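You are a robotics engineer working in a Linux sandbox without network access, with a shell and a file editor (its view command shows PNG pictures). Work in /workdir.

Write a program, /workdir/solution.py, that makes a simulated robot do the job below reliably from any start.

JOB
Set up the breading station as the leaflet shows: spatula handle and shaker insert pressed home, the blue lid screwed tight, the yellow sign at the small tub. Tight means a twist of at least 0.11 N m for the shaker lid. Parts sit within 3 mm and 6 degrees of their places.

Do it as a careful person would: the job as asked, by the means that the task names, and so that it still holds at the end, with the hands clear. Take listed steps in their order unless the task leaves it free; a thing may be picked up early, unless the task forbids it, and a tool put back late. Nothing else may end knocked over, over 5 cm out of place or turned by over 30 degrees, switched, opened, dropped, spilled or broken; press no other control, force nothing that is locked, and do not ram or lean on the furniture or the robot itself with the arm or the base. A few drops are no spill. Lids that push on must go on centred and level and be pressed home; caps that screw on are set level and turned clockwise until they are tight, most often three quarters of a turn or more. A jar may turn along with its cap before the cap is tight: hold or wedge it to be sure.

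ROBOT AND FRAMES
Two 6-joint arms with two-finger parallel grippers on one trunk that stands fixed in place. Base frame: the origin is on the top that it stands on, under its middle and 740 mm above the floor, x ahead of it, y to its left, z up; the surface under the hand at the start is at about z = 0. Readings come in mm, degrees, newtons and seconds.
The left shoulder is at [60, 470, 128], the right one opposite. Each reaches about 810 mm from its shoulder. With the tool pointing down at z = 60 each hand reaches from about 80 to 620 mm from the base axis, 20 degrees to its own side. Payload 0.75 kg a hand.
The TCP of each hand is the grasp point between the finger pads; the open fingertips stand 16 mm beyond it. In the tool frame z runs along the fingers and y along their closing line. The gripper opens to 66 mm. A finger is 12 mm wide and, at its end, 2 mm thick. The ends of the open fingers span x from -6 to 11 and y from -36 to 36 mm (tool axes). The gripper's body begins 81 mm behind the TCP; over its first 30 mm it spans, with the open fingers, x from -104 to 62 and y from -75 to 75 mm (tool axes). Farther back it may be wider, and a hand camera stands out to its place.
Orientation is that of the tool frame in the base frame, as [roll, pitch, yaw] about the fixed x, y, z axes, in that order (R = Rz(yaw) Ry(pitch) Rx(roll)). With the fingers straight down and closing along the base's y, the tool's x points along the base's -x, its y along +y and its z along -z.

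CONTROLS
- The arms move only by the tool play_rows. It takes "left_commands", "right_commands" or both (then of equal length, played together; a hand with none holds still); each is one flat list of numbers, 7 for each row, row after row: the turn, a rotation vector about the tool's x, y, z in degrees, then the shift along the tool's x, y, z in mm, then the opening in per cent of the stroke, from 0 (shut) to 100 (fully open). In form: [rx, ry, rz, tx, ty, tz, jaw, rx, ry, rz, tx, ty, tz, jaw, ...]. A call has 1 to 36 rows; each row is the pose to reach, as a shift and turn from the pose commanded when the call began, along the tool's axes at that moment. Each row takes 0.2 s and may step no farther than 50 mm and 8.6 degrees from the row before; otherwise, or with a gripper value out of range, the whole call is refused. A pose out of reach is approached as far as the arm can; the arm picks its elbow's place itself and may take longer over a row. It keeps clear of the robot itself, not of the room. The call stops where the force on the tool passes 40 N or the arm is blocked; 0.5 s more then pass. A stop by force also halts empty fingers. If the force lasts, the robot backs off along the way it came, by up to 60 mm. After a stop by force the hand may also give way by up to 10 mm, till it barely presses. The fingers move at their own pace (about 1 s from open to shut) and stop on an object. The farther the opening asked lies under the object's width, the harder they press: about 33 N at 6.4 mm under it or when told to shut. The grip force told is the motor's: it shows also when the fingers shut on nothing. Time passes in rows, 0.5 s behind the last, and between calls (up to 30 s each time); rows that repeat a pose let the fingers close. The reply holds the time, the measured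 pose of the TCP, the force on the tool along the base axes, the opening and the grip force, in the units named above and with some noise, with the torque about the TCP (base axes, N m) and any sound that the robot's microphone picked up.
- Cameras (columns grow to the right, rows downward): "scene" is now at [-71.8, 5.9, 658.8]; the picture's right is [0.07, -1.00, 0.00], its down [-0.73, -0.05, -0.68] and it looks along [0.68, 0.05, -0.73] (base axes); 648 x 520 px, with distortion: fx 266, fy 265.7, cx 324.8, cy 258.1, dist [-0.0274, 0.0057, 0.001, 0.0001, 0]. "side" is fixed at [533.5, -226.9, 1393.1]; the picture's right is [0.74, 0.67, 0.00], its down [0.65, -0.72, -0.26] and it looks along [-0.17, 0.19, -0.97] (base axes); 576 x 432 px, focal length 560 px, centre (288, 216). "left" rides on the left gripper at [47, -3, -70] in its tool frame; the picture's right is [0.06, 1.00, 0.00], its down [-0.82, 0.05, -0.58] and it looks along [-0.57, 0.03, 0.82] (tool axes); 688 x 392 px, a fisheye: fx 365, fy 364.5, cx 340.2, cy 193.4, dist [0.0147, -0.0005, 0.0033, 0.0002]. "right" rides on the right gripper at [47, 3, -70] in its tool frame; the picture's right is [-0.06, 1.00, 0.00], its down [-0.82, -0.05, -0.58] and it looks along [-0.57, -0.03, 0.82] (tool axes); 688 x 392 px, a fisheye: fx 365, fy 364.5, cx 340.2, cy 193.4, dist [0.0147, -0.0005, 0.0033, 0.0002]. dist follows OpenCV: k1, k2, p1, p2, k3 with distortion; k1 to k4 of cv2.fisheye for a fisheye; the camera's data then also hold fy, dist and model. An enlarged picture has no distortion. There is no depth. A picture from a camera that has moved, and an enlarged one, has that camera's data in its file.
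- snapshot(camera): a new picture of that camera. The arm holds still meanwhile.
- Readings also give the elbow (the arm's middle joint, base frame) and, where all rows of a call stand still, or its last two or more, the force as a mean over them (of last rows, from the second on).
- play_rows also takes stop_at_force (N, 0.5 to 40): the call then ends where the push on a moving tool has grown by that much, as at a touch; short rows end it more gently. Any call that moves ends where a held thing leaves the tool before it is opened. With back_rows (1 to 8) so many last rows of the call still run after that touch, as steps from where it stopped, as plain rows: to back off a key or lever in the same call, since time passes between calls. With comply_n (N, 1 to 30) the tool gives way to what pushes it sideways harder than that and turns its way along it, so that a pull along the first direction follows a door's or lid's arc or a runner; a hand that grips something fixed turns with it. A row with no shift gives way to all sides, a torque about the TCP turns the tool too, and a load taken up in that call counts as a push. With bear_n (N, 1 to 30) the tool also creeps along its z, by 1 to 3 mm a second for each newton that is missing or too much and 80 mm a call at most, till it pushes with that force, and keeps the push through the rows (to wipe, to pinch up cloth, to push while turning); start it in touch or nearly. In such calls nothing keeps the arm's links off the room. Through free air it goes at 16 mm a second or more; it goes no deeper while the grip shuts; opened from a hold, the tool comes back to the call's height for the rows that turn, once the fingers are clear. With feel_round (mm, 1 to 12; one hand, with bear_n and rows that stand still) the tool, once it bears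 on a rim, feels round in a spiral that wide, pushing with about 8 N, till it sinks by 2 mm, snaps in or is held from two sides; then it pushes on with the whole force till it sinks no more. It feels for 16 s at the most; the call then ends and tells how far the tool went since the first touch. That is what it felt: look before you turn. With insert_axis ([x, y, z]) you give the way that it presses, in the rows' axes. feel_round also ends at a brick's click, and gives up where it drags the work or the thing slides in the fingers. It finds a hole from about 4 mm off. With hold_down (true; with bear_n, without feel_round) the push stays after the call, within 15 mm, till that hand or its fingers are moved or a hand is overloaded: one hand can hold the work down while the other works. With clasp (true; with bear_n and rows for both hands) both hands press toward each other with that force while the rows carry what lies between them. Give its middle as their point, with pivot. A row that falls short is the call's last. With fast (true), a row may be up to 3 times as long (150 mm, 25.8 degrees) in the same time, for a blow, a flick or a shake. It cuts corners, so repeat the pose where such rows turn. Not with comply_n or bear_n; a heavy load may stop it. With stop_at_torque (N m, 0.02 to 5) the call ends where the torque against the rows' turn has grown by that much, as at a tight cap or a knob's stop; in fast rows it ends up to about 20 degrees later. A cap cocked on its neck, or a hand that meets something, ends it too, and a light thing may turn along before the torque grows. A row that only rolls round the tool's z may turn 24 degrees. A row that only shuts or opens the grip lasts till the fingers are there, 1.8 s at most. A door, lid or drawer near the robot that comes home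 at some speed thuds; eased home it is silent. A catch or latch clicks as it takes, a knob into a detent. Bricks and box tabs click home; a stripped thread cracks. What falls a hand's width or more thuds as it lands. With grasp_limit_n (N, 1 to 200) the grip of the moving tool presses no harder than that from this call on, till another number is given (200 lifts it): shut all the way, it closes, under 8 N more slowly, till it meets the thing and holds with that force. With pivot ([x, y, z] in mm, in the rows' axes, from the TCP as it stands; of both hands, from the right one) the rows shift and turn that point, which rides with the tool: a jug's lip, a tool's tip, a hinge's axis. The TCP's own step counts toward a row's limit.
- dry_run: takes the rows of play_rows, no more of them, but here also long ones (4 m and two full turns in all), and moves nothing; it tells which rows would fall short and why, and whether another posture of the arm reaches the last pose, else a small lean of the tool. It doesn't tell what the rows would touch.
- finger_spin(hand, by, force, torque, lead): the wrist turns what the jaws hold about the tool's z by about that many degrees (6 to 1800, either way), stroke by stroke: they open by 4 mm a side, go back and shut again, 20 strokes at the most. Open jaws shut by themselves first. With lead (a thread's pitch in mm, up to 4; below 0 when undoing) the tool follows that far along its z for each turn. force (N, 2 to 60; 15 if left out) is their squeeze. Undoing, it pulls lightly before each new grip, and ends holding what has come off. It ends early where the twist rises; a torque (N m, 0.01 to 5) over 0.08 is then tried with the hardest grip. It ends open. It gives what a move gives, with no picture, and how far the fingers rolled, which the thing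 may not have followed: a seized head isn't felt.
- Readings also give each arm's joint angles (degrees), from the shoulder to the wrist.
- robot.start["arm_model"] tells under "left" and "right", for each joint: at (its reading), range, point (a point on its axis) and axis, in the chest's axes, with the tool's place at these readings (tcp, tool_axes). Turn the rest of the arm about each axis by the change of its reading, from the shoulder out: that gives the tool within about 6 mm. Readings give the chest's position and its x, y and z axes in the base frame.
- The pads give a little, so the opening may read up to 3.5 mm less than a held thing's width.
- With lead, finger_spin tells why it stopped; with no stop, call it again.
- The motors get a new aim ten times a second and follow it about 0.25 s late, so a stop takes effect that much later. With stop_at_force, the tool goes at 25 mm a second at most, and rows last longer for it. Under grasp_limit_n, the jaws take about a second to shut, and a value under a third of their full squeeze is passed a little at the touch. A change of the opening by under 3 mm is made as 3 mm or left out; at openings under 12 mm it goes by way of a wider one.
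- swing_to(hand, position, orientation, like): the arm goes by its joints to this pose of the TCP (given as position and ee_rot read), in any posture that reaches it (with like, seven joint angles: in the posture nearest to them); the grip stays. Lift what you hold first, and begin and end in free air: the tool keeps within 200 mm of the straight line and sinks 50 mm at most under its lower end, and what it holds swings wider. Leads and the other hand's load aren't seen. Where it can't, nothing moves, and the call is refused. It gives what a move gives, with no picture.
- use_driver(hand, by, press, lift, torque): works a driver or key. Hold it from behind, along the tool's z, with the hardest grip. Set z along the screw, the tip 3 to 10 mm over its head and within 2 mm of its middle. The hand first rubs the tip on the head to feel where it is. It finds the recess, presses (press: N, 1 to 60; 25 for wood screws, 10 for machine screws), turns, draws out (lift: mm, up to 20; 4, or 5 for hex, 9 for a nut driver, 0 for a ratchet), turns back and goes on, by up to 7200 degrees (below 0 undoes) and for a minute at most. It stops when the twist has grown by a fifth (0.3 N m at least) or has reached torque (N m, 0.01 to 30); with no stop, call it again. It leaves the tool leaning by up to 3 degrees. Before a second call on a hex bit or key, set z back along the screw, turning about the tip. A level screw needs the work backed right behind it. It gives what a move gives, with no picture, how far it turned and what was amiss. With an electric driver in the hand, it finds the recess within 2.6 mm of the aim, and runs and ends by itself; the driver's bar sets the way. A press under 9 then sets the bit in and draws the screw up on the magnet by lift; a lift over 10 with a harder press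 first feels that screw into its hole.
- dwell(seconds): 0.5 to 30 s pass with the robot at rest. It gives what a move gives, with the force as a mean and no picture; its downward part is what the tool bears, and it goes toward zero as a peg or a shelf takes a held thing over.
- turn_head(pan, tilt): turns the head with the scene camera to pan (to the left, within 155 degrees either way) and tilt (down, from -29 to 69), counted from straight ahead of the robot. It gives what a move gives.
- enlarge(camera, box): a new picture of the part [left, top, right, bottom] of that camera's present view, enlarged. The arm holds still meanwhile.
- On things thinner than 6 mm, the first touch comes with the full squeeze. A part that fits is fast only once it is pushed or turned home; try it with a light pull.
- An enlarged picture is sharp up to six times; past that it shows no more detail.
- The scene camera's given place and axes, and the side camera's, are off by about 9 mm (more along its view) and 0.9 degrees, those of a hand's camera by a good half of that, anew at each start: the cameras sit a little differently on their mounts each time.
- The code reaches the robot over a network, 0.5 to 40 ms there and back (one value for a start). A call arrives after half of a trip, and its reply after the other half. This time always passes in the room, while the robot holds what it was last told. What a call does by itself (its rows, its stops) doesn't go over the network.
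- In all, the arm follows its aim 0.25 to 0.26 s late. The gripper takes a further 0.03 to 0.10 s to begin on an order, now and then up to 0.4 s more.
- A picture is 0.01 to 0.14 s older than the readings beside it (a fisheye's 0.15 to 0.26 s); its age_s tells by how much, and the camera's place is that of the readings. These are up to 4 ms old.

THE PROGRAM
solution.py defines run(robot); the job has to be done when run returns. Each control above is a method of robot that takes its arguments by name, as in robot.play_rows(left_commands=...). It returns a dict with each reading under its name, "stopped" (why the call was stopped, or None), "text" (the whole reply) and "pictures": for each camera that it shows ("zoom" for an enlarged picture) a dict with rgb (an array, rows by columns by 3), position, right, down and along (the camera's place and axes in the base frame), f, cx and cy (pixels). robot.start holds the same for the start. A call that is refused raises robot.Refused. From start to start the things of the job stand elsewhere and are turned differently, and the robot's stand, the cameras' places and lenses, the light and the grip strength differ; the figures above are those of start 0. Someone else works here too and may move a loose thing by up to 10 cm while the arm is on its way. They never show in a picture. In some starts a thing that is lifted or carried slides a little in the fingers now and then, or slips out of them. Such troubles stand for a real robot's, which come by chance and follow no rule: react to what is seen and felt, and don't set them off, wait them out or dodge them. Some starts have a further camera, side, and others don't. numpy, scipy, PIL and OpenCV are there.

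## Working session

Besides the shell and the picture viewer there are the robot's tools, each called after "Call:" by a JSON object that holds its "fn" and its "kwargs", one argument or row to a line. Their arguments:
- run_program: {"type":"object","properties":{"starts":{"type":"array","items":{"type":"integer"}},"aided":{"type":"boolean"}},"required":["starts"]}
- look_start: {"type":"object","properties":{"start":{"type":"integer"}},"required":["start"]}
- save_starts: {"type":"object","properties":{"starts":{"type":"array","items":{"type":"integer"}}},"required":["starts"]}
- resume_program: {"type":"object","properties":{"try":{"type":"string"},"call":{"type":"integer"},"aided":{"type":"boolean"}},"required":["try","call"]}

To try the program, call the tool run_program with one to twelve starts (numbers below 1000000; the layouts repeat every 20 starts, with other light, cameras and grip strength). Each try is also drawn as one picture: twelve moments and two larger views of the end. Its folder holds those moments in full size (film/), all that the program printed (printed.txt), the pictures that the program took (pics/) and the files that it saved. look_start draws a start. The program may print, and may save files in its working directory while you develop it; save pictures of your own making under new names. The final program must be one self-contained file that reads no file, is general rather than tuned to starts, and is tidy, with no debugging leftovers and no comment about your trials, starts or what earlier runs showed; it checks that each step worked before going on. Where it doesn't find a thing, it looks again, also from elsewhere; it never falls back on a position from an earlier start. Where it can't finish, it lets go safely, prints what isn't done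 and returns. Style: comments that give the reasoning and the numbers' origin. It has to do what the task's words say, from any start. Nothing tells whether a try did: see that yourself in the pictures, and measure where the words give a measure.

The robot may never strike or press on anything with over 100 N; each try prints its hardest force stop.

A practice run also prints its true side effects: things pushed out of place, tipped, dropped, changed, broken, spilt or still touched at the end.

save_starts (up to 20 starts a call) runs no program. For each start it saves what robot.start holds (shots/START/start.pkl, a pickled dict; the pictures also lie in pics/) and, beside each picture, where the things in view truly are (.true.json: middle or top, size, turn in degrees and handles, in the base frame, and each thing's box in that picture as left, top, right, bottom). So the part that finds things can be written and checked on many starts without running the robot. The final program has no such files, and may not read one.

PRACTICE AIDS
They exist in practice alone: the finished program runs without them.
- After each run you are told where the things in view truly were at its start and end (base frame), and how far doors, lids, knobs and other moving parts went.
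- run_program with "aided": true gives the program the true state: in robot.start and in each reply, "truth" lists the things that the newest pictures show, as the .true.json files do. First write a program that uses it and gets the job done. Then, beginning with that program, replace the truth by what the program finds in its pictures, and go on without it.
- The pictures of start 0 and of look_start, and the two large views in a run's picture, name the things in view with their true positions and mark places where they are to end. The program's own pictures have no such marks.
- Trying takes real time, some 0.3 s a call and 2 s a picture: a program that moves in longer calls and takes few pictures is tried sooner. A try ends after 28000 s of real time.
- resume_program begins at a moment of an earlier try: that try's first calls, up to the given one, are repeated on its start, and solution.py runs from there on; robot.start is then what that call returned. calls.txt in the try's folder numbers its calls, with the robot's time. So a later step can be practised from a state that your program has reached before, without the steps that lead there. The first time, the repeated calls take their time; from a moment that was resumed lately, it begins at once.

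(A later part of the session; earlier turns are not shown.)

```bash
cd /workdir && python3 dev/sum.py 021 | cut -c1-5200; cat dev/lg.sh
```

```text
== 021_start0 3509.7 1032.6 seated 8 board 63mm spatula head(d760.5 z201 y55 t48) spatula handle(d79.2 z167 y0 t130) large tub(d213.0 z-12 y10 t0) sifter(d1.4 z-12 y0 t0) yellow sign(d159.0 z-7 y18 t29) orange sign(d359.5 z-8 y18 t0)
   158 NOTE drop spatula handle 0.41 at [ 518 -228  146]; 160 !the spatula handle slipped out of the fingers; 167 FIND spatula handle; 180 NOTE found spatula handle q 0.83 at [ 435 -344   17] tilt 94 truth-est [ 0.6 -1.  -0.1] tilt 86; 262 feel handle; 298 !the shaker is not where it was; 305 FIND shaker; 318 NOTE found shaker q 0.59 at [ 334 -289   51] tilt 1 truth-est [ 1.2  0.6 -0.9] tilt 0; 350 NOTE drop shaker 0.34 at [ 394 -224   93]; 352 !the shaker slipped out of the fingers; 362 FIND shaker; 376 NOTE found shaker q 0.66 at [ 286 -224   29] tilt 89 truth-est [ 1.  -0.5 -0.2] tilt 90; 376 FIND insert; 436 NOTE found insert q 0.70 at [ 210 -254   10] tilt 1 truth-est [-0.1 -0.1 -0.6] tilt 0; 541 NOTE drop insert 0.99 at [456 -19 138]; 544 !the insert slipped out of the fingers; 552 FIND insert; 562 NOTE found insert q 0.86 at [ 510 -230   19] tilt 178 truth-est [0.4 1.4 0.5] tilt 180; 651 STOP insert stopped in row 7 (left hand): the force on the tool passed its limit at 40 N (the readings; 656 !the insert does not sit right; 705 !the insert and its place are not both to be seen; 729 !the insert and its place are not both to be seen; 753 !the insert and its place are not both to be seen; 773 lag insert [-5 7 10]; 774 lag insert [-7 6 3]; 776 lag insert [-7 5 20]; 786 FIND insert; 812 NOTE found insert q 0.55 at [168 -71  25] tilt 88 truth-est [ 1.2 -1.7 -0.4] tilt 90; 812 FIND shaker; 850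 NOTE found shaker q 0.68 at [211 -62  25] tilt 89 truth-est [ 1.1 -0.7  0.1] tilt 90; 866 NOTE unseated shaker; 943 feel shaker; 967 FIND insert; 986 NOTE found insert q 0.63 at [460 -13 102] tilt 1 truth-est [-0.2  1.6  0.1] tilt 0; 1056 NOTE drop lid 0.97 at [446 -20 154]; 1059 !the lid slipped out of the fingers; 1070 FIND lid; 1098 NOTE found lid q 0.91 at [252 -81  20] tilt 155 truth-est [-0.4 -0.3  0.7] tilt 156; 1331 screw 62/-0.1; 1343 screw 2/-0.1; 1371 NOTE drop small tub 0.55 at [305 225 169]; 1373 !the small tub slipped out of the fingers; 1380 FIND small tub; 1404 NOTE found small tub q 0.61 at [333 194  41] tilt 0 truth-est [-2.6 -0.3  1.2] tilt 0; 1404 FIND yellow sign; 1442 NOTE found yellow sign q 0.56 at [348  49  40] tilt 4 truth-est [-70.9 242.7 -13.7] tilt 29; 1560 NOTE drop sifter 0.58 at [404 -93 181]; 1563 !the sifter slipped out of the fingers; 1570 FIND sifter; 1593 NOTE found sifter q 0.74 at [ 421 -162   43] tilt 8 truth-est [ 1.1  0.5 -1.7] tilt 8; 1691 lag w sign [-3 -8 7]; 1692 NOTE drop yellow sign 0.85 at [273 144  61]; 1696 lag w sign [ 4 -4 7]; 1708 lag w sign [ 0 -1 23]; 1710 lag w sign [ 1 -3 23]; 1711 !the left hand was stopped: it lags; 1733 lag w sign [-1 -2 12]; 1735 lag w sign [-2 -3 12]; 1735 !the left hand was stopped: it lags; 1756 lag w sign [-2 -2 11]; 1758 lag w sign [-1 -2 11]; 1759 !the left hand was stopped: it lags; 1783 FIND yellow sign; 1858 NOTE found yellow sign q 0.61 at [347  50  38] tilt 176 truth-est [-70.1 241.8 -11.9] tilt 29; 1858 FIND sifter; 1895 NOTE found sifter q 0.46 at [192 206  36] tilt 6 truth-est [-2.1 -2.   4.7] tilt 7; 1895 FIND large tub; 1933 NOTE found large tub q 0.72 at [194 207  34] tilt 7 truth-est [-2.  -1.5  0.4] tilt 7; 1959 NOTE unseated large tub; 1959 NOTE unseated sifter; 2001 FIND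 sifter; 2025 NOTE found sifter q 0.67 at [357 -13  47] tilt 0 truth-est [-0.6  0.1 -1.7] tilt 0; 2117 !the fingers did not get the yellow sign; 2153 lag w sign [ 6 -12  0]; 2194 lag w sign [18 13 1]; 2195 !the left hand met something on its way to the yellow sign; 2229 lag w sign [14 -8 -2]; 2245 !the yellow sign is not where it was; 2266 lag w sign [-6 14 21]; 2269 lag w sign [-4 8 8]; 2270 !the right arm was stopped on its way: it lags; 2271 lag w sign [-7 7 6]; 2273 lag w sign [-6 6 4]; 2275 lag w sign [-11  2  2]; 2285 FIND yellow sign; 2313 NOTE found yellow sign q 0.54 at [347  50  38] tilt 3 truth-est [-69.2 241.7 -11.9] tilt 29; 2313 FIND sifter; 2381 NOTE found sifter q 0.50 at [359 -22  42] tilt 2 truth-est [ -44.1 -152.8  -14.2] tilt 138; 2381 FIND large tub; 2430 NOTE found large tub q 0.53 at [ 197 -129   25] tilt 1 truth-est [ 1.7 -1.9  0.2] tilt 0; 2455 NOTE unseated large tub; 2455 NOTE unseated sifter; 2507 FIND sifter; 2525 NOTE found sifter q 0.86 at [ 395 -153   29] tilt 138 truth-est [ 2.2 -0.5 -0.5] tilt 138; 2547 !no hand can bring the sifter to its place; 2604 STOP sifter stopped in row 9 (left hand): the force on the tool passed its limit at 40 N (the readings; 2604 lag sifter [26 30 -1]; 2605 lag sifter [27 26 -2]; 2606 !the left arm was stopped on its way: it lags; 2608 lag sifter [ 39 -39 -16]; 2665 !the yellow sign is not where it was; 2675 FIND yellow sign; 2701 NOTE found yellow sign q 0.53 at [349  50  42] tilt 175 truth-est [-71.8 241.9 -15.4] tilt 29; 2778 !the yellow sign is not where it was; 2784 tracked board [-42.1 -16.2 -10.8]; 2827 !the yellow sign is not where it was; 2867 lag w sign [19 13 -3]; 2868 !the left hand met something on its way to the yellow sign; 2885 lag w sign [17 -8 -4]; 2889 lag w sign [-1 2 11]; 2899 FIND yellow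 sign; 2923 NOTE found yellow sign q 0.56 at [199 -53  49] tilt 173 truth-est [ 78.9 346.7 -22.3] tilt 29; 2923 FIND sifter; 2976 NOTE found sifter q 0.48 at [133 -33  46] tilt 9 tru
== 021_start13 1765.4 622.4  seated 8 board 3mm spatula handle(d301.3 z-137 y87 t94) orange sign(d54.0 z-18 y87 t90)
   111 feel a head; 154 NOTE drop spatula handle 0.32 at [ 526 -241   94]; 156 !the spatula handle slipped out of the fingers; 165 FIND spatula handle; 177 NOTE found spatula handle q 0.82 at [ 519 -191   15] tilt 94 truth-est [ 0.1 -1.6 -0.5] tilt 94; 190 !no hand can bring the spatula handle to its place; 195 !no hand can bring the spatula handle to its place; 195 !no hand can bring the spatula handle to its place; 195 !no hand can bring the spatula handle to its place; 195 !no hand can bring the spatula handle to its place; 195 !no hand can bring the spatula handle to its place; 195 !no hand can bring the spatula handle to its place; 195 !no hand can bring the spatula handle to its place; 195 !no hand can bring the spatula handle to its place; 195 !no hand can bring the spatula handle to its place; 195 !no hand can bring the spatula handle to its place; 195 !no hand can bring the spatula handle to its place; 195 !no hand can bring the spatula handle to its place; 267 NOTE drop shaker 0.77 at [ 429 -116   52]; 270 !the shaker slipped out of the fingers; 278 FIND shaker; 290 NOTE found shaker q 0.64 at [ 413 -160   60] tilt 4 truth-est [-0.5  0.8 -1.3] tilt 3; 391 NOTE drop insert 0.91 at [447 -75 146]; 392 insert heard: thud; 394 !the insert slipped out of the fingers; 402 FIND insert; 416 NOTE found insert q 0.93 at [ 406 -156   14] tilt 32 truth-est [-0.4  0.3  0.1] tilt 33; 525 NOTE drop lid 0.13 at [ 311 -342   51]; 528 !the lid slipped out of the fingers; 534 FIND lid;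 547 NOTE found lid q 0.92 at [ 291 -348   17] tilt 179 truth-est [ 2.1 -1.7 -0.1] tilt 0; 664 feel lid; 683 feel lid; 686 !the lid did not go in; 735 feel lid; 755 feel lid; 757 !the lid did not go in; 777 slid lid [ 3  0 -4 -1  8  0]; 807 feel lid; 826 feel lid; 829 !the lid did not go in; 855 FIND lid; 881 NOTE found lid q 0.93 at [229  -1  12] tilt 179 truth-est [-0.8 -0.5  0.6] tilt 180; 946 lag lid [ 19 -17 19]; 949 lag lid [ 18 -16 10]; 950 !the right arm was stopped on its way: it lags; 951 lag lid [ 12 20 -20]; 1122 screw 63/0.2; 1137 screw 2/-0.1; 1165 NOTE drop small tub 0.96 at [346 140  56]; 1168 !the small tub slipped out of the fingers; 1177 FIND small tub; 1191 NOTE found small tub q 0.60 at [335 183  39] tilt 4 truth-est [-2.3 -0.2  0.4] tilt 4; 1263 NOTE drop large tub 0.19 at [443 313  84]; 1265 !the large tub slipped out of the fingers; 1272 FIND large tub; 1286 NOTE found large tub q 0.55 at [431 352  29] tilt 0 truth-est [-2.   1.7 -0.8] tilt 0; 1406 NOTE drop yellow sign 0.10 at [268 222  38]; 1409 !the yellow sign slipped out of the fingers; 1416 FIND yellow sign; 1431 NOTE found yellow sign q 0.87 at [261 247  25] tilt 1 truth-est [-1.6 -0.4 -0.3] tilt 0; 1525 NOTE drop orange sign 0.77 at [316   9  82]; 1528 !the orange sign slipped out of the fingers; 1539 FIND orange sign; 1565 NOTE found orange sign q 0.81 at [300  34  34] tilt 89 truth-est [-1.2  1.   1.4] tilt 90; 1646 !the fingers did not get the orange sign; 1650 !no hand can bring the orange sign to its place; 1661 !no hand can bring the orange sign to its place; 1698 FIND orange sign; 1726 NOTE found orange sign q 0.91 at [261  -4  14] tilt 90 truth-est [-0.9  0.1  1. ] tilt 90; 1745 !no hand can bring the orange sign to its place; 1765 !no hand can bring the orange sign to its place; 1765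 !no hand can bring the orange sign to its place; 1765 !no hand can bring the orange sign to its place; 1765 !no hand can bring the orange sign to its place; 1765 !no hand can bring the orange sign to its place; 1765 !no hand can bring the orange sign to its place; 1765 !no hand can bring the orange sign to its place; 1765 !no hand can bring the orange sign to its place
#!/bin/bash
# lg.sh run [from-regex] [to-regex] : compact log
f=/workdir/runs/$1/log.txt
awk -v a="${2:-.}" -v b="${3:-NEVERMATCH}" '$0~a{p=1} p{print} p&&$0~b&&n++>=0{exit}' $f | sed -E 's/^ *([0-9]+)\.[0-9] +[0-9.]+ +/\1 /; s/  +/ /g; s/\[ /[/g; s/ \]/]/g; s/ \| stopped in row.*//; s/stopped in row [0-9]+ \((left|right) hand\)//; s/; the commanded pose is now the measured one//; s/the (left|right) tool went since the first touch/went/; s/.insert_axis.: \[[^]]*\],? ?//; s/play_rows //' | cut -c1-${W:-230}
```

```bash
cd /workdir && W=190 dev/lg.sh 021_start0 "NOTE found insert q 0.86" "TROUBLE the insert and its" | grep -v "nudge\|picture\| lag \[-\?[0-3]\.[0-9]* -\?[0-3]\.\|settle\|tray:\|tracked" | sed -n '1,200p' | grep -v "^5[67][0-9] [a-z ]*: q"
```

```text
562 NOTE found insert q 0.86 at [510 -230 19] tilt 178 truth-est [0.4 1.4 0.5] tilt 180
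562 route right via 0 margin 15; ends 40 40
574 #347 r 21 F[4.4, -2.4, 4.1] T[-0.06, -0.13, 0.15] w66.0 
574 off spatula head: [0.4 0.3 -0.5 -0. -0.3 0.1]
574 off spatula handle: [0.5 0.2 -0.4 0.1 0.2 1.4]
574 off shaker: [0. -0.1 0. 0.1 0. 0.9]
574 off insert: [54.6 -218.3 -70. -162.9 -73.3 -1.8]
574 off lid: [-1.894e+02 -3.392e+02 -8.060e+01 -5.000e-01 -1.000e-01 -0.000e+00]
574 off small tub: [-8.42e+01 2.67e+02 -7.60e+00 2.00e-01 -1.00e-01 1.30e+01]
574 off large tub: [8.01e+01 4.50e+02 -7.60e+00 1.00e-01 -1.00e-01 1.30e+01]
574 off yellow sign: [1.600e+01 1.469e+02 -7.900e+00 -4.000e-01 1.000e-01 1.260e+01]
574 off orange sign: [9.460e+01 3.208e+02 -8.300e+00 -2.000e-01 1.000e+00 1.290e+01]
574 === CHECKPOINT before insert 1 call 347
574 plan insert: odd True 490 picks 553 places, direct inf
574 plan insert: handover 6.6 after 2
574 route right via 0 margin 15; ends 40 33
586 #348 r 20 F[-8.8, 0.7, -4.0] T[0.06, 0.06, -0.16] w66.0 
590 #349 r 15 F[-9.8, -5.8, -0.4] T[0.02, 0.2, -0.18] w66.0 
591 insert: q 0.95 n 78 sur 1 step [0.8 0.3 0.2] [-1.2 -0. -0.1]
591 right: q 0.77 n 38 sur 3 step [-0.2 1.1 -0.4] [-0.6 -0.1 0.1]
591 insert: q 0.88 n 106 sur 0 step [-0.6 0.5 0.6] [0. -0. -0.1]
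591 sifter: q 0.69 n 260 sur 4 step [-1.1 0.7 0.9] [0.1 0.1 -0.2]
591 STATE insert vs right sd [0.36 0.32 0.57 0.99 0.82 1.49]; truth-est [-0.4 1.3 0.5] yaw -0 tilt 180/179 age 0
593 #353 r 2 F[-5.3, -2.7, -1.1] T[0.03, 0.17, -0.16] w61.0 
595 #354 r 5 F[-10.6, -5.7, 1.1] T[-0.04, 0.13, 0.06] w61.0 
595 #355 r 2 F[-9.8, -5.7, -0.2] T[0.03, -0.11, 0.11] w61.0 
597 #356 r 2 F[-10.3, -6.0, 0.5] T[0.07, -0.1, 0.08] w37.4 
597 gripped insert: 37.4
598 #357 r 2 F[-1.4, 0.5, -5.9] T[0.05, -0.1, -0.11] w37.4 
598 lifted insert, short by 0.9
598 route right via 1 margin 15; ends 19 40
604 #358 r 24 F[10.2, 6.3, -2.0] T[-0.07, -0.07, 0.15] w37.4 
608 #359 r 14 F[8.8, 5.8, -2.8] T[-0.02, -0.08, 0.22] w37.4 
609 insert: q 0.95 n 102 sur 0 step [-0.1 -0.3 0.8] [-0.5 -1.2 -1.4]
609 right: q 0.65 n 148 sur 5 step [-0.8 0.6 -0.2] [0.3 0.3 -0.7]
609 insert: q 0.94 n 147 sur 1 step [-0.4 0.4 -0.] [0.1 0.2 0.5]
609 route left via 2 margin 15; ends 40 16
616 #363 l 22 F[2.7, -1.1, 4.8] T[0.07, 0.09, -0.08] w66.0 
617 insert: q 0.96 n 99 sur 0 step [0.1 -0. 0.] [-0.1 -0.2 -0.2]
617 left: q 0.61 n 163 sur 8 step [-2. -1. 0.2] [-0.2 -0.8 -1.]
617 insert: q 0.82 n 109 sur 0 step [-0.8 -0.1 0.8] [-0. 0. -0.]
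617 board: q 0.81 n 250 sur 2 step [0.1 -0.7 -0.1] [-0.1 -0.1 -0.1]
617 shaker: not in view
617 STATE insert vs left sd [0.39 0.35 0.52 1.73 0.43 0.58]; truth-est [-0.1 0.5 -0.1] yaw -0 tilt 130/131 age 0
619 #367 l 2 F[2.8, -1.6, 3.9] T[-0.06, 0.12, -0.08] w61.0 
621 #368 l 5 F[-6.6, 10.1, 0.2] T[0.04, -0.08, -0.18] w61.0 
622 #369 l 2 F[-4.6, 7.8, 3.0] T[0.09, -0.03, 0.01] w37.6 
622 gripped insert: 37.6
623 #370 r 2 F[2.2, 1.6, -3.1] T[0.05, -0.1, -0.13] w61.4 
625 #371 r 4 F[7.9, 5.6, -2.2] T[0.02, -0.14, -0.1] w61.4 
625 route left via 1 margin 15; ends 31 -8
630 #372 l 20 F[-5.6, 14.6, -0.5] T[-0.08, 0.08, -0.07] w37.6 
631 #373 l 3 F[-3.4, 9.2, 1.4] T[0.06, 0.05, 0.06] w37.6 
631 route right via 1 margin 15; ends -3 40
636 #374 r 20 F[-11.6, -5.6, -2.1] T[0.13, 0.02, -0.18] w66.0 
637 board: q 0.57 n 260 sur 1 step [0.4 0.2 0.4] [-0. 0.3 -0.2]
637 shaker: not in view
637 board: not in view
637 insert: not in view
637 shaker: q 0.64 n 232 sur 2 step [-1.3 -1.3 -0.9] [0.2 0.1 -0.4]
637 board: not in view
637 insert: q 0.79 n 201 sur 0 step [1.6 0.3 0.1] [0.1 0.1 0.]
637 shaker: q 0.68 n 260 sur 2 step [-1. -0.1 -0.4] [-0. 0. 0.1]
637 board: q 0.70 n 98 sur 2 step [0.6 0.1 -0.1] [0. -0. -0.1]
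637 insert: q 0.81 n 247 sur 3 step [0.5 0.1 -0.5] [0.1 -0.8 0.1]
637 STATE insert vs shaker sd [0.38 0.34 0.23 0.26 0.41 1.72]; slid [-0.7 0.1 1.9 -0.1 -0.9 0.2]; truth-est [0.2 1.1 -0.2] yaw -0 tilt 2/1 age 0
640 #380 l 3 F[0.9, -3.0, 3.0] T[0.13, -0.01, 0.11] w37.6 
641 #381 l 3 F[-5.6, 13.5, 3.2] T[0.02, -0.01, -0.05] w37.6 
642 shaker: not in view
642 board: q 0.65 n 18 sur 0 step [-0.1 0. -0.] [-0. 0. 0.]
642 insert: not in view
642 shaker: q 0.68 n 260 sur 1 step [-0.3 -0.1 -0.3] [0.1 -0. -0.]
642 board: not in view
642 insert: q 0.76 n 154 sur 0 step [-0. 0.1 0.1] [0. 0.5 -0.]
642 shaker: q 0.65 n 260 sur 1 step [0. 0. 0.1] [0. -0.2 -0.2]
642 board: q 0.73 n 93 sur 1 step [-0.3 -0.1 0.] [0. -0.1 0.1]
642 insert: q 0.81 n 260 sur 1 step [0.4 0. 0.1] [-0.1 -0.8 0.]
642 STATE insert vs shaker sd [0.29 0.24 0.19 0.24 0.39 1.59]; slid [-0.8 0.1 2. -0.1 -1.1 0.2]; truth-est [-0.3 0.5 0.1] yaw 0 tilt 0/0 age 0
642 off insert: [0.9 0.1 9.9 0.1 -0.3 -0.]
642 === CHECKPOINT lined up insert call 385
644 #386 l 1 F[0.3, 2.7, 2.1] T[0.0, -0.04, -0.21] w37.6 
644 off insert: [0.5 0. 3.3 0.3 0.1 0.]
645 #387 l 1 F[1.1, -3.8, 5.3] T[0.13, 0.05, 0.11] w37.6 
645 off insert: [0.6 -0. 1.7 0.1 -0.3 -0.]
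647 #388 l 8 {'bear_n': 18, } F[-6.5, 5.6, 17.7] T[0.34, 0.24, -0.15] w37.6 
649 #389 l 8 {'bear_n': 24, } F[-10.3, 13.2, 25.3] T[0.45, 0.31, -0.16] w37.8 
651 #390 l 8 {'bear_n': 30, } F[-0.8, 0.7, 2.2] T[-0.01, 0.18, -0.12] w37.6 : the force on the tool passed its limit at 40 N (the readings are from after the stop) stops so far: 1, the harde
652 #391 l 8 {'stop_at_force': 0.5} F[1.0, -3.2, 0.3] T[0.03, 0.02, 0.08] w37.6 : the force on the tool changed by as much as was asked; the commanded pose now lies on the row's line, as far
652 off insert: [3.9 -2.5 3.2 -1.6 -4.8 0.1]
653 #392 l 2 F[-0.2, 0.7, 0.0] T[0.06, -0.18, 0.05] w47.6 stops so far: 1, the hardest at 40 N
655 #393 l 4 F[5.8, -13.8, -4.5] T[0.03, -0.02, -0.22] w47.6 stops so far: 1, the hardest at 40 N
656 board: q 0.66 n 39 sur 0 step [1.6 -1.9 -0.] [-0. 0. -0.1]
656 shaker: not in view
656 board: q 0.73 n 53 sur 0 step [0.1 0. 0.] [-0. 0. 0.1]
656 insert: not in view
656 shaker: q 0.72 n 192 sur 2 step [-0.9 -0.5 -0.4] [0. -0.3 -0.1]
656 board: q 0.70 n 23 sur 2 step [0.3 0.3 0.4] [0.2 -0.1 -0.1]
656 insert: q 0.80 n 91 sur 11 step [0.4 -0.4 -10.2] [0.3 -1.1 -0.]
656 shaker: q 0.47 n 260 sur 2 step [0.8 0. 0.1] [-0.1 0.3 0.]
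656 board: q 0.66 n 105 sur 0 step [-0.1 -0.1 0.] [0.1 -0. 0.]
656 insert: q 0.76 n 260 sur 18 step [0.4 -0.8 -1.4] [0.4 1.4 -0.2]
656 STATE insert vs shaker sd [0.31 0.38 0.25 0.43 0.42 1.88]; truth-est [-0.8 1.9 11.6] yaw 0 tilt 0/1 age 0
656 off insert: [0.6 -1. -9.5 0.7 0.2 0.]
656 TROUBLE the insert does not sit right
656 === CHECKPOINT trouble 398 call 398
659 #399 r 4 F[-0.8, 0.8, -5.6] T[0.11, -0.1, 0.01] w66.0 stops so far: 1, the hardest at 40 N
659 route left via 2 margin 15; ends 18 40
665 #400 l 24 F[7.8, 0.6, 5.1] T[0.13, -0.13, 0.06] w65.6 stops so far: 1, the hardest at 40 N
668 #401 l 9 F[5.3, 3.2, 4.4] T[0.14, -0.05, 0.11] w65.6 stops so far: 1, the hardest at 40 N
668 route right via 0 margin 15; ends 40 40
673 #402 r 23 F[4.3, -3.1, 4.6] T[-0.06, -0.13, 0.12] w66.0 stops so far: 1, the hardest at 40 N
674 #403 r 2 F[2.1, -3.7, 4.3] T[-0.07, -0.14, 0.17] w66.0 stops so far: 1, the hardest at 40 N
675 board: q 0.85 n 260 sur 0 step [0.1 0.1 -0.] [0. 0. 0.]
675 shaker: q 0.51 n 260 sur 2 step [0.9 0.1 0.1] [0.2 0.1 -0.1]
675 insert: q 0.67 n 98 sur 3 step [-0.8 1.1 -0.2] [-0.2 0.1 0.1]
675 spatula head: q 0.78 n 103 sur 0 step [0.1 -0. 0.] [0. -0. -0.]
675 spatula handle: q 0.92 n 57 sur 0 step [0.1 0. -0.] [0. 0. 0.3]
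675 sifter: q 0.91 n 260 sur 1 step [0.9 -1.6 0.] [-0. 0. 0.1]
675 lid: q 0.95 n 112 sur 0 step [0.4 -0.6 -0.] [-0. 0. -0.1]
675 large tub: q 0.72 n 260 sur 0 step [-0.1 -0.3 0.] [0. -0. -0.1]
675 small tub: q 0.76 n 260 sur 0 step [-0.1 0.1 -0.] [0. 0. -0.]
675 yellow sign: q 0.91 n 75 sur 0 step [-0.1 -0.1 0.] [-0. 0. -0.1]
675 orange sign: q 0.92 n 72 sur 0 step [-0.1 -0. -0.] [-0. 0.1 -0.]
675 off spatula head: [0.4 0.3 -0.5 -0. -0.3 0.]
675 off spatula handle: [0.6 0.2 -0.4 0.1 0.2 1.7]
675 off shaker: [0.4 -0.2 0.1 0.3 -0.2 0.6]
675 off insert: [-0.2 0. -9.6 0.5 0.2 0.]
675 off lid: [-1.913e+02 -3.367e+02 -8.080e+01 -7.000e-01 2.000e-01 -0.000e+00]
675 off small tub: [-8.610e+01 2.688e+02 -7.600e+00 2.000e-01 -1.000e-01 1.310e+01]
675 off large tub: [7.830e+01 4.519e+02 -7.600e+00 1.000e-01 -2.000e-01 1.300e+01]
675 off yellow sign: [1.410e+01 1.486e+02 -7.900e+00 -4.000e-01 1.000e-01 1.260e+01]
675 off orange sign: [9.270e+01 3.227e+02 -8.300e+00 -3.000e-01 1.100e+00 1.300e+01]
675 === CHECKPOINT before insert 2 call 408
675 plan insert: odd False 99 picks 95 places, direct 2.6
675 route right via 0 margin 15; ends 40 32
683 #409 r 24 F[-9.3, -8.5, -4.3] T[-0.11, 0.16, 0.07] w66.0 stops so far: 1, the hardest at 40 N
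685 #410 r 4 F[-8.4, -10.2, -1.4] T[-0.16, 0.08, -0.03] w66.0 stops so far: 1, the hardest at 40 N
686 insert: q 0.80 n 81 sur 0 step [-0.8 0.1 -0.] [-0. -0. -0.1]
686 right: not in view
686 insert: q 0.60 n 152 sur 1 step [0.8 -1.1 0.3] [-0.1 -0.1 -0.1]
686 shaker: q 0.37 n 260 sur 1 step [-0. 0.3 0.3] [-0. 0. -0.1]
686 board: q 0.73 n 233 sur 1 step [-0.1 -0.2 -0.4] [-0.1 -0. 0.2]
686 STATE insert vs shaker sd [0.51 0.33 0.29 0.45 0.49 2.02]; truth-est [-0.1 0.9 11.7] yaw -0 tilt 0/1 age 0
687 #414 r 2 F[-8.4, -10.0, -3.1] T[0.0, 0.01, -0.09] w61.0 stops so far: 1, the hardest at 40 N
689 #415 r 5 F[-9.5, -12.2, -0.8] T[-0.09, 0.13, -0.18] w61.0 stops so far: 1, the hardest at 40 N
690 #416 r 4 F[10.8, 13.3, -0.3] T[0.01, 0.04, 0.1] w61.0 stops so far: 1, the hardest at 40 N
691 #417 r 2 F[10.3, 13.1, -0.6] T[-0.09, 0.08, -0.13] w61.0 stops so far: 1, the hardest at 40 N
693 #418 r 2 F[6.1, 6.7, 0.3] T[0.09, -0.12, 0.12] w37.6 stops so far: 1, the hardest at 40 N
693 gripped insert: 37.6
694 #419 r 4 F[-0.1, -0.7, -7.2] T[0.1, -0.05, -0.08] w37.6 stops so far: 1, the hardest at 40 N
694 lifted insert, short by 2.4
694 route right via 1 margin 15; ends 15 22
697 #420 r 12 F[-14.7, -11.3, -4.2] T[0.02, -0.06, -0.18] w37.6 stops so far: 1, the hardest at 40 N
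697 route left via 0 margin 15; ends 40 40
702 #421 l 22 F[-12.4, 1.2, -2.7] T[0.06, 0.0, 0.09] w65.6 stops so far: 1, the hardest at 40 N
704 #422 l 3 F[-12.7, 4.0, -2.2] T[0.15, 0.08, -0.05] w65.6 stops so far: 1, the hardest at 40 N
705 board: q 0.72 n 260 sur 1 step [-1.1 0.6 0.6] [0. 0. -0.3]
705 shaker: q 0.18 n 260 sur 0 step [0. 0. 0.] [-0. 0. 0.]
705 board: q 0.83 n 260 sur 0 step [0.1 -0.1 0.] [-0. 0. 0.]
705 insert: q 0.70 n 112 sur 14 step [1.4 -1. 11.6] [-0.1 0. 0.]
705 shaker: q 0.11 n 260 sur 0 step [-0. -0.5 -0.4] [-0.1 0. -0.]
705 board: q 0.57 n 260 sur 1 step [0.5 1.1 0.8] [0.2 -0.1 -0.]
705 insert: q 0.77 n 260 sur 1 step [-0.7 0. 0.8] [0. -0.1 -0.]
705 shaker: q 0.09 n 260 sur 0 step [0.5 0. 0.1] [-0. -0. 0.]
705 board: not in view
705 insert: q 0.81 n 260 sur 1 step [-0. -0.1 -0.2] [-0.2 0.2 0.]
705 STATE insert vs shaker sd [0.55 0.42 0.35 0.31 0.34 1.6]; slid [-7. -0.1 -9.8 -0.1 0.1 0.]; truth-est [-0.6 1. -0.1] yaw -0 tilt 1/1 age 0
705 board: q 0.85 n 260 sur 0 step [-0.1 -0. -0.] [0. 0. 0.]
705 shaker: q 0.21 n 260 sur 2 step [0.2 0.6 0.] [0. 0. 0.2]
705 board: q 0.82 n 260 sur 0 step [-0.1 -0.1 -0.] [0. 0. 0.]
705 insert: q 0.73 n 112 sur 0 step [0.1 0.1 0.2] [0.2 -0. 0.2]
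705 shaker: q 0.10 n 260 sur 0 step [0.1 -0.1 -0.] [0. 0. -0.]
705 board: q 0.59 n 260 sur 0 step [-0. 0.2 0.1] [0. 0. -0.]
705 insert: q 0.77 n 260 sur 0 step [-0.1 0. -0.2] [0. -0.1 -0.2]
705 shaker: q 0.08 n 260 sur 0 step [-0.1 0. -0.1] [0. -0. -0.]
705 board: not in view
705 insert: q 0.79 n 260 sur 1 step [-0.2 -0. -0.3] [-0.2 0.1 0.1]
705 STATE insert vs shaker sd [0.6 0.47 0.34 0.31 0.34 2.28]; slid [-7.1 -0.1 -9.8 -0.1 0.1 0.]; truth-est [-0.8 1. -0.2] yaw 0 tilt 1/1 age 0
705 TROUBLE the insert and its place are not both to be seen
```

```bash
cd /workdir && for f in runs/01[4-9]_*/log.txt runs/021*/log.txt; do grep -H "bear_n" $f | grep -v feel_round | sed -E "s/runs.(.*).log.txt: *([0-9]+)\.[0-9] .*play_rows (.) [0-9]+ \{'bear_n': ([0-9]+).* F(\[[^]]*\]) T.* w([0-9.]+) (.*)/\1 \2 \3 \4 \5 w\6 \7/" | sed -E 's/stopped in row.*40 N.*/STOP/; s/heard: //; s/force stops.*//' | awk '{printf "%s | ", (NR==1? $0 : substr($0, index($0,$2)))} END{if(NR)print ""}'; done | tr -d ',' | cut -c1-420; grep -n "insert" runs/021_start0/printed.txt | head -5
```

```text
014_start9 121 r 6 [-0.4 -2.7 7.7] w10.9   | 122 r 1 [-2.0 -2.6 3.6] w10.9   | 145 r 6 [0.7 1.8 3.5] w10.9   | 147 r 1 [2.2 0.8 4.7] w10.9   | 185 r 1 [-1.2 0.4 4.6] w10.9   | 230 r 6 [-0.9 -1.2 2.5] w10.9   | 231 r 1 [1.1 1.0 4.4] w10.9   | 249 r 6 [-0.8 -2.0 8.6] w10.9   | 250 r 1 [-1.4 -1.3 4.1] w10.9   | 311 r 6 [-1.7 -4.0 7.6] w10.9   | 313 r 1 [-2.0 -1.7 4.1] w10.9   | 329 r 6 [-0.3 -2.6 7.9] w10.9   | 330 r 1 
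015_start20 135 l 1 [-4.7 0.5 3.9] w10.8   | 137 l 1 [-2.2 -0.5 5.6] w10.8   | 217 r 1 [2.9 6.1 4.8] w4.8   | 219 r 11 [6.4 7.6 12.4] w4.8   | 221 r 15 [4.5 7.7 14.9] w5.1  snap | 222 r 1 [-4.8 -2.3 7.8] w4.8   | 275 r 1 [2.8 1.7 4.4] w49.2   | 333 r 18 [0.1 -0.4 19.3] w37.5   | 335 r 24 [0.1 -1.4 26.5] w37.5  snap | 336 r 1 [6.8 5.2 11.4] w37.5   | 399 r 1 [0.7 5.9 7.3] w47.4   | 448 l 1 [2.3 -1.8 5.2] w2.1   | 502 
015_start21 134 l 1 [-0.5 1.5 5.9] w10.5   | 218 l 11 [-0.4 2.3 13.0] w4.8   | 220 l 15 [-2.3 3.1 17.2] w4.8  snap | 221 l 1 [1.0 0.0 4.8] w4.8   | 272 r 1 [-1.9 -2.4 4.4] w49.3   | 336 r 18 [-0.5 -1.5 17.4] w37.4   | 338 r 24 [-0.9 -1.8 26.5] w37.4  snap | 339 r 1 [4.7 3.3 10.9] w37.4   | 398 r 1 [-1.7 -1.4 4.1] w47.3   | 
015_start23 121 l 1 [0.1 -0.5 4.5] w10.6   | 184 l 11 [1.2 0.4 13.3] w4.8   | 186 l 15 [1.4 2.4 15.6] w4.8  snap | 188 l 1 [-0.3 0.6 4.2] w4.8   | 234 r 1 [-3.9 -6.3 5.4] w49.2   | 304 l 18 [-2.6 0.2 19.2] w37.4  snap | 306 l 1 [0.7 -4.9 9.0] w37.4   | 385 r 1 [-5.3 -6.7 4.3] w47.8   | 387 r 1 [-4.2 -5.8 4.8] w47.8   | 427 l 1 [0.6 -0.7 3.9] w2.0   | 480 l 1 [-0.6 0.1 2.9] w2.2   | 552 r 1 [3.0 6.3 4.7] w20.6   | 555
015_start29 131 r 1 [6.6 7.8 4.4] w10.8   | 132 r 1 [6.0 8.0 3.8] w10.8   | 183 r 11 [3.2 1.4 12.2] w4.7   | 185 r 15 [0.6 -0.1 16.6] w5.0  snap | 186 r 1 [5.1 4.2 9.9] w4.7   | 234 r 1 [6.7 8.4 8.5] w49.0   | 288 r 18 [1.4 1.5 21.6] w37.8  snap | 290 r 1 [2.8 2.6 9.4] w37.8   | 370 r 1 [1.8 7.0 11.0] w47.4   | 372 r 1 [-7.7 -4.6 7.2] w47.4   | 410 l 1 [-2.3 5.8 4.8] w1.9   | 452 l 1 [0.4 -3.9 4.5] w2.2   | 501 r 1 [
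015_start32 129 l 1 [-3.6 0.7 3.7] w10.8   | 200 l 11 [-1.9 1.5 12.7] w5.1   | 202 l 15 [-3.8 2.6 16.2] w5.4  snap | 204 l 1 [-1.8 0.5 4.8] w5.1   | 256 r 1 [1.2 0.8 6.1] w49.2   | 257 r 1 [0.1 -0.6 4.7] w49.2   | 339 r 1 [-11.1 -11.0 6.0] w37.5   | 341 r 18 [0.7 -0.7 20.5] w37.5   | 343 r 24 [-1.8 -4.0 26.0] w37.5  snap | 345 r 1 [6.9 6.5 12.8] w37.5   | 424 r 1 [-3.3 -3.8 2.8] w47.7   | 426 r 1 [-2.5 -2.4 6.8] w47.
015_start33 109 r 1 [-5.9 -7.0 5.2] w9.7   | 165 r 11 [-1.8 -1.9 12.2] w5.0   | 167 r 15 [1.3 1.0 14.4] w5.0   | 169 r 19 [-3.7 -4.3 18.6] w5.0  snap | 171 r 1 [1.6 3.1 9.3] w5.0   | 215 r 1 [5.5 2.9 6.9] w49.3   | 283 r 18 [-2.1 -2.4 19.5] w37.4   | 285 r 24 [-3.8 -4.0 27.3] w37.6  snap | 287 r 1 [5.5 3.5 10.5] w37.4   | 362 r 1 [1.2 0.9 6.5] w47.3   | 364 r 1 [-3.8 -4.3 5.6] w47.3   | 404 l 1 [-6.0 11.3 4.2] w2.2  
015_start37 115 r 1 [0.5 3.3 5.6] w10.8   | 116 r 1 [0.0 2.0 4.4] w10.8   | 191 r 1 [2.9 2.7 5.1] w4.8   | 193 r 11 [2.4 4.7 13.1] w4.8  snap | 195 r 1 [-1.7 -7.7 4.7] w4.8   | 261 r 1 [4.1 8.2 5.0] w49.1   | 327 r 18 [0.5 2.5 21.9] w37.4  snap | 328 r 1 [2.5 8.1 11.2] w37.4   | 400 r 1 [0.6 2.1 2.7] w48.0   | 420 r 1 [-1.3 -1.9 6.7] w47.7   | 422 r 1 [-1.9 -1.2 4.8] w47.7   | 468 l 1 [0.3 -0.1 4.4] w2.0   | 525 l 1 
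015_start39 145 l 1 [-4.2 -0.2 2.5] w10.8   | 164 l 1 [4.5 -2.8 3.4] w10.8   | 166 l 1 [6.6 -2.7 5.5] w10.8   | 238 l 1 [-2.6 1.2 4.7] w10.8   | 258 l 1 [-4.8 1.7 5.2] w10.8   | 260 l 1 [-9.3 4.2 4.7] w10.8   | 338 l 1 [6.9 -4.2 7.3] w10.8   | 358 l 1 [4.0 -1.8 6.8] w10.8   | 360 l 1 [-1.2 1.4 4.1] w10.8   | 446 l 1 [3.7 -1.6 6.0] w49.0   | 449 l 1 [1.8 -2.5 3.6] w49.0   | 516 l 1 [-1.9 2.3 2.1] w49.0   | 580 l 18 [-
019_start1003 199 l 11 [0.8 2.2 12.9] w4.9   | 201 l 15 [-1.6 4.1 16.9] w4.9  snap | 353 r 18 [-0.3 -2.3 19.1] w37.4   | 355 r 24 [0.2 -2.1 25.3] w37.4  snap | 
019_start112 199 l 11 [-2.2 1.8 12.4] w5.0   | 201 l 15 [-2.7 1.0 14.5] w5.0  snap | 311 r 18 [2.7 1.3 18.0] w37.4   | 314 r 24 [1.1 -2.1 25.9] w37.4  snap | 
019_start209 222 r 11 [0.3 -0.4 11.8] w4.9   | 224 r 15 [4.5 3.3 15.6] w4.9   | 226 r 19 [2.2 0.2 20.3] w4.9  snap | 
019_start40 202 l 11 [0.1 0.6 12.9] w4.7   | 205 l 15 [0.6 1.4 16.8] w4.9  snap | 309 r 18 [-0.4 -0.8 19.1] w37.4   | 311 r 24 [-1.2 -4.0 25.6] w37.4  snap | 
019_start517 181 r 11 [-0.5 1.4 13.8] w4.8   | 183 r 15 [-1.4 2.8 17.3] w4.8  snap | 305 r 18 [-0.8 -1.3 20.5] w37.5  snap | 
019_start53 186 r 11 [-1.4 -2.6 10.7] w5.1   | 188 r 15 [-5.2 -6.6 14.3] w5.1  snap | 319 r 18 [-0.4 -1.4 18.2] w37.4   | 321 r 24 [-3.2 -4.0 24.5] w37.4  snap | 
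021_start0 265 r 11 [0.0 -1.1 9.6] w4.8   | 267 r 15 [-2.2 -4.3 14.7] w4.8   | 270 r 19 [-8.4 -7.3 19.0] w4.8  snap | 647 l 18 [-6.5 5.6 17.7] w37.6   | 649 l 24 [-10.3 13.2 25.3] w37.8   | 651 l 30 [-0.8 0.7 2.2] w37.6 STOP | 1021 r 24 [-1.6 -0.6 16.2] w0.0  stops so far: 2 the hardest at 42 N | 1023 r 30 [-1.9 -0.1 27.2] w0.0  snap | stops so far: 2 the hardest at 42 N | 
021_start13 486 r 18 [-1.7 -1.6 19.8] w37.7   | 488 r 24 [-4.7 -3.2 26.4] w37.7  snap | 
4:the insert slipped out of the fingers
5:the insert does not sit right
6:the insert and its place are not both to be seen
7:the insert and its place are not both to be seen
8:the insert and its place are not both to be seen
```

```bash
cd /workdir && W=170 dev/lg.sh 021_start13 "NOTE found lid q 0.93" "route right.*NEVER" | grep -v "nudge\|picture\|settle\|tray:\|tracked\| off " | awk '$1<965' | tail -n +3; echo; W=170 dev/lg.sh 021_start13 "NOTE found orange sign q 0.81" "TROUBLE no hand" | grep -v "picture\|tray:\|tracked\| off " | cut -c1-150
```

```text
893 #531 r 22 F[4.0, -1.4, 2.0] T[0.0, -0.13, 0.06] w65.9 
893 lag [-3.7 0.4 1.2 -0.1 0.1 -0.1]
895 #532 r 5 F[2.2, -3.1, 4.1] T[-0.05, -0.14, 0.15] w65.9 
895 lag [1.6 -0.8 -1.8 0.2 0.1 -0.1]
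895 === CHECKPOINT before lid 5 call 532
895 plan lid: odd True 952 picks 631 places, direct inf
895 plan lid: handover 6.2 after 2
895 route left via 0 margin 15; ends 40 23
909 #533 l 20 F[-8.8, 2.9, -4.3] T[0.12, 0.12, 0.09] w65.9 
909 lag [-0.5 -2.6 0.1 -0.2 0.1 0.]
913 #534 l 17 F[-5.1, 12.0, -0.3] T[0.11, 0.04, 0.08] w65.9 
913 lag [-0.1 0.2 0.7 -0. -0. 0.1]
914 lid: q 0.96 n 44 sur 0 step [0.2 -0. 0.1] [-0.7 -0.6 -0.1]
914 left: q 0.34 n 24 sur 2 step [-1.4 -0.4 -0.7] [0.1 0. -0.1]
914 lid: q 0.82 n 152 sur 0 step [-0.2 0.5 -0.1] [0. 0.3 0.]
914 board: q 0.75 n 161 sur 0 step [0.3 0.1 -0.3] [0. 0. 0.1]
914 STATE lid vs left sd [0.48 0.38 0.68 0.43 0.73 1.43]; truth-est [-0.9 -0.4 0.1] yaw -0 tilt 180/180 age 0
916 #538 l 5 F[-0.6, -1.5, 3.2] T[0.13, -0.03, 0.06] w65.9 
916 lag [0.3 1.7 -1.3 0.3 -0.2 -0.5]
917 #539 l 3 F[-3.3, 10.9, 0.7] T[-0.1, 0.05, -0.06] w65.9 
919 #540 l 2 F[-3.0, 6.8, 0.8] T[0.09, -0.07, -0.02] w47.7 
919 gripped lid: 47.7
920 #541 l 4 F[0.4, -0.4, -6.1] T[-0.07, -0.09, 0.08] w47.7 
920 lag [-0.5 -0.1 -1.5 0.2 0.2 0.1]
920 lifted lid, short by 1.5
920 route left via 1 margin 15; ends 17 34
924 #542 l 14 F[0.9, -1.8, 4.8] T[0.1, 0.06, -0.12] w47.7 
924 lag [0.9 3.2 0.4 -0.2 -0. 0.2]
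925 lid: q 0.90 n 134 sur 0 step [-0.6 0.1 -0.1] [0.1 -0.1 0.2]
925 left: q 0.33 n 138 sur 6 step [-1.8 -0.4 -1.1] [-0. 0.1 0.2]
925 lid: q 0.81 n 218 sur 0 step [0.1 -0.1 0.1] [0.1 0.3 0.2]
925 route right via 0 margin 15; ends 40 14
930 #546 r 21 F[-6.3, -4.6, 0.7] T[-0.04, -0.13, 0.15] w65.9 
930 lag [-2.7 1. 0.4 -0.3 -0.5 0.3]
931 lid: q 0.85 n 136 sur 0 step [0. -0. -0.] [0.1 0.1 0.4]
931 right: q 0.59 n 205 sur 3 step [0.3 -0.8 0.2] [0.1 -0.7 0.2]
931 lid: q 0.90 n 112 sur 3 step [0.5 -0.7 -0.8] [-0.3 0.1 -0.6]
931 board: q 0.83 n 260 sur 2 step [0.8 0.2 0.7] [0.1 -0.2 -0.]
931 insert: q 0.69 n 16 sur 1 step [0.2 0.1 0.2] [-0. -0. 0.1]
931 STATE lid vs right sd [0.32 0.35 0.38 1.71 0.27 0.53]; truth-est [-0.2 1. 0.4] yaw -0 tilt 123/124 age 0
933 #550 r 5 F[-6.3, -5.2, 1.9] T[-0.11, 0.1, 0.1] w65.9 
933 lag [1.5 -1.6 0.2 0. 0.3 -0.2]
934 #551 r 2 F[-3.1, -4.1, 1.4] T[-0.11, 0.04, 0.09] w65.9 
936 #552 r 2 F[-2.3, -2.8, 3.1] T[-0.05, 0.18, 0.16] w47.4 
936 gripped lid: 47.4
937 #553 l 2 F[2.5, -2.4, 1.5] T[-0.01, 0.05, -0.13] w65.9 
939 #554 l 4 F[7.7, -10.0, -2.3] T[-0.06, 0.06, 0.21] w65.9 
939 lag [0.8 -1.1 -1.3 0.1 0.1 -0.]
939 route right via 2 margin 15; ends 22 -30
944 #555 r 21 F[-3.9, -7.1, 2.0] T[-0.1, 0.07, -0.07] w47.4 
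944 lag [0.1 -0.1 -0.7 0.6 0.5 -0.4]
946 #556 r 8 F[5.1, -4.1, 15.6] T[0.71, 1.33, 0.41] w47.4 
946 lag [19.1 -17.2 19.2 3. -1.6 -3.6]
947 #557 r 8 {'stop_at_force': 0.5} F[-0.5, -0.2, -0.4] T[0.04, 0.02, 0.08] w47.4 : the force on the tool changed by as much as was asked (hand on the other arm); the com
947 route right via 2 margin 15; ends -17 -21
949 #558 r 7 F[-3.6, -14.8, 9.2] T[0.69, 0.86, 0.87] w47.4 
949 lag [17.6 -16.3 10.5 1.4 -0.8 -3.2]
950 #559 r 8 {'stop_at_force': 0.5} F[1.2, 0.7, -0.8] T[0.02, 0.09, 0.2] w47.4 : the force on the tool changed by as much as was asked (hand on the other arm); the comman
950 TROUBLE the right arm was stopped on its way: it lags
950 === CHECKPOINT trouble 559 call 559
951 #560 l 4 F[10.0, -8.9, -3.3] T[-0.13, -0.09, 0.07] w65.9 
951 lag [11.6 19.9 -20.1 3.5 1.3 1.3]
952 #561 l 8 {'stop_at_force': 0.5} F[-0.8, 0.5, -0.2] T[-0.08, 0.05, -0.05] w65.9 : the force on the tool changed by as much as was asked; the commanded pose now lies on
954 #562 l 4 F[0.2, -0.4, -5.5] T[0.12, 0.0, -0.08] w65.9 
954 lag [-0.3 -1.2 -2.1 0.1 0.2 -0.]
954 === CHECKPOINT before lid 6 call 562
955 board: q 0.79 n 260 sur 0 step [-0.2 -0.1 -0.] [0. 0. -0.1]
955 plan lid: odd False 1 picks 25 places, direct 0.2
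955 route left via 0 margin 15; ends 19 40
961 #565 l 24 F[7.3, 1.8, 3.6] T[-0.03, -0.11, -0.04] w65.9 
961 lag [0.3 -0.3 -0.9 -0.3 0.4 0.]
964 #566 l 13 F[3.6, 4.5, 5.7] T[0.02, -0.14, -0.1] w65.9 
964 lag [0.1 1.2 0.8 -0. -0.2 -0.]
964 route right via 3 margin 15; ends 31 22

1565 NOTE found orange sign q 0.81 at [300 34 34] tilt 89 truth-est [-1.2 1. 1.4] tilt 90
1565 route right via 0 margin 15; ends 40 40
1582 #958 r 21 F[3.1, -3.5, 4.0] T[0.01, -0.12, 0.1] w65.9 
1582 lag [-1.9 -2.3 -1.7 0.1 0.1 -0.2]
1583 #959 r 2 F[3.0, -3.0, 3.8] T[-0.03, -0.05, 0.12] w65.9 
1583 lag [0.8 1.5 1.4 -0.1 -0. 0.1]
1583 === CHECKPOINT before orange sign 1 call 959
1583 plan orange sign: odd True 419 picks 684 places, direct inf
1583 plan orange sign: handover 8.7 after 6
1583 route left via 0 margin 15; ends 40 12
1605 #960 l 24 F[-6.8, 10.6, -0.9] T[0.07, 0.14, -0.05] w65.9 
1605 lag [-4.1 -1.9 -1.9 0. 0.1 -0.4]
1605 #961 l 1 F[-6.8, 11.9, -1.4] T[0.14, -0.03, -0.11] w65.9 
1605 lag [1.4 0.6 0.4 -0.1 -0. 0.]
1607 orange sign: q 0.70 n 95 sur 1 step [0.6 0.1 0.5] [-0.4 -1. -0.5]
1607 left: q 0.60 n 38 sur 3 step [-1.2 -1.6 -0.7] [0.1 0.2 0.1]
1607 orange sign: q 0.78 n 123 sur 4 step [-1.6 -0.7 0.7] [0. -0.2 -0.1]
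1607 board: q 0.69 n 130 sur 1 step [-0. -0.1 -0.7] [-0. 0.1 -0.1]
1607 small tub: q 0.62 n 260 sur 4 step [0.1 -0.5 -0.4] [0. 0. -0.1]
1607 STATE orange sign vs board sd [0.4 0.27 0.54 0.4 0.35 0.51]; truth-est [-1.3 0.8 0.3] yaw -2 tilt 90/91 age 0
1609 #965 l 2 F[-5.0, 11.2, -0.6] T[0.08, 0.07, -0.08] w65.9 
1610 #966 l 5 F[0.5, -0.7, 3.5] T[0.08, 0.12, -0.06] w65.9 
1610 lag [1.1 -0.1 0.7 0.2 0. 0.3]
1610 settle left [-1.1 0.1 -0.7] turn [-0.2 -0. -0.3]
1612 #967 l 2 F[-3.2, 5.0, 2.4] T[-0.16, -0.18, 0.07] w41.1 
1612 gripped orange sign: 41.1
1613 #968 l 6 F[-1.4, -0.4, -5.9] T[-0.08, -0.14, 0.06] w41.1 
1613 lag [-0.8 0.1 -0.6 -0.1 0.1 -0.]
1613 lifted orange sign, short by 0.6
1614 board: q 0.79 n 217 sur 0 step [0.2 0.1 -0.] [0. 0. 0.]
1614 route left via 2 margin 15; ends 18 20
1620 #971 l 20 F[1.5, -1.9, 4.5] T[0.13, 0.04, 0.03] w41.1 
1620 lag [0.5 0.3 -1.8 0.1 -0.2 0.3]
1625 #972 l 21 F[-0.4, -0.6, 3.6] T[0.16, -0.03, -0.09] w41.1 
1625 lag [-0.5 -0.1 -0.7 0.2 0. -0.2]
1626 #973 l 2 F[2.0, -2.0, 3.4] T[0.13, 0.05, -0.06] w41.1 
1626 lag [0.1 0. 0.4 0. -0.1 -0.2]
1627 orange sign: q 0.82 n 146 sur 1 step [1.2 0.8 -1.3] [-0.4 -2.3 0.8]
1627 left: q 0.48 n 144 sur 8 step [-1.5 -1.4 0.4] [0.7 0.4 -0.3]
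1627 orange sign: q 0.44 n 232 sur 1 step [-0. -0.3 -0.3] [-0.1 -0.2 -0.1]
1627 route right via 0 margin 15; ends 40 29
1632 #977 r 16 F[-7.6, -5.2, -0.4] T[-0.06, -0.14, 0.13] w65.9 
1632 lag [1. -1.7 -1. -0.3 -0.4 0.4]
1633 orange sign: q 0.81 n 144 sur 0 step [0.5 -0.2 -1.] [-0.2 0.1 -0.1]
1633 right: q 0.53 n 201 sur 3 step [-0.9 0.8 -0.3] [0.2 -0.3 0.4]
1633 orange sign: q 0.94 n 44 sur 1 step [-1.1 0.3 1.3] [0.2 0.2 0.3]
1633 large tub: q 0.87 n 260 sur 2 step [-0.5 0.4 -0.4] [-0.2 0.1 -0.2]
1633 sifter: q 0.64 n 258 sur 0 step [-0.2 -0. -0.] [0. -0.1 -0.]
1633 STATE orange sign vs right sd [0.5 0.42 0.43 0.28 0.32 0.51]; truth-est [0.6 0.5 -1.3] yaw -0 tilt 52/53 age 0
1636 #981 r 2 F[-4.2, -2.3, 1.8] T[-0.04, -0.04, 0.21] w26.6 
1637 #982 r 5 F[1.0, 0.7, 3.7] T[-0.13, 0.05, 0.06] w26.6 
1637 lag [-2.3 -0.7 -0. 0.1 0.2 -0.2]
1637 settle right [2.3 0.7 0.] turn [-0.1 -0.2 0.2]
1638 #983 r 3 F[-6.1, -3.1, 1.8] T[-0.08, -0.06, 0.05] w26.6 
1638 nudge [-0.08 0.23 -0.36] went [-0.01 0.43 0.85] rev [1 0 1]
1638 settle right [-1.2 -1.8 -0.8] turn [-0.3 0. 0.3]
1639 #984 r 3 F[8.5, 6.1, -3.3] T[-0.03, -0.13, 0.0] w26.6 
1639 nudge [-0.09 -0.17 0.41] went [0.05 0.08 0.58] rev [1 1 1]
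1639 settle right [1.2 0.3 1.4] turn [0.1 -0.4 0.2]
1640 #985 r 3 F[1.2, 0.1, -6.7] T[0.04, 0.1, 0.14] w26.6 
1640 nudge [-0.05 -0.06 -0.16] went [0.01 0.2 0.07] rev [1 0 1]
1640 settle right [-0.3 -0.2 -0.1] turn [-0.1 0. 0.5]
1646 #986 r 2 F[0.3, -0.6, -5.2] T[0.01, 0.3, 0.04] w12.9 
1646 gripped orange sign: 12.9
1646 TROUBLE the fingers did not get the orange sign
1646 === CHECKPOINT trouble 986 call 986
1647 #987 r 2 F[3.3, 1.9, -3.3] T[-0.14, 0.06, 0.13] w25.2 
1649 #988 r 4 F[-0.1, 1.0, -6.1] T[0.09, -0.11, -0.08] w25.2 
1649 lag [0.4 0.8 -1.5 -0.3 0.4 -0.4]
1649 === CHECKPOINT before orange sign 2 call 988
1650 board: q 0.76 n 255 sur 0 step [0.1 -0.1 -0.] [-0. 0. 0.]
1650 plan orange sign: odd False 1 picks 105 places, direct inf
1650 plan orange sign: handover inf after 0
1650 plan orange sign: odd True 1 picks 413 places, direct inf
1650 plan orange sign: handover inf after 0
1650 plan orange sign: handover inf after 0
1650 TROUBLE no hand can bring the orange sign to its place
```

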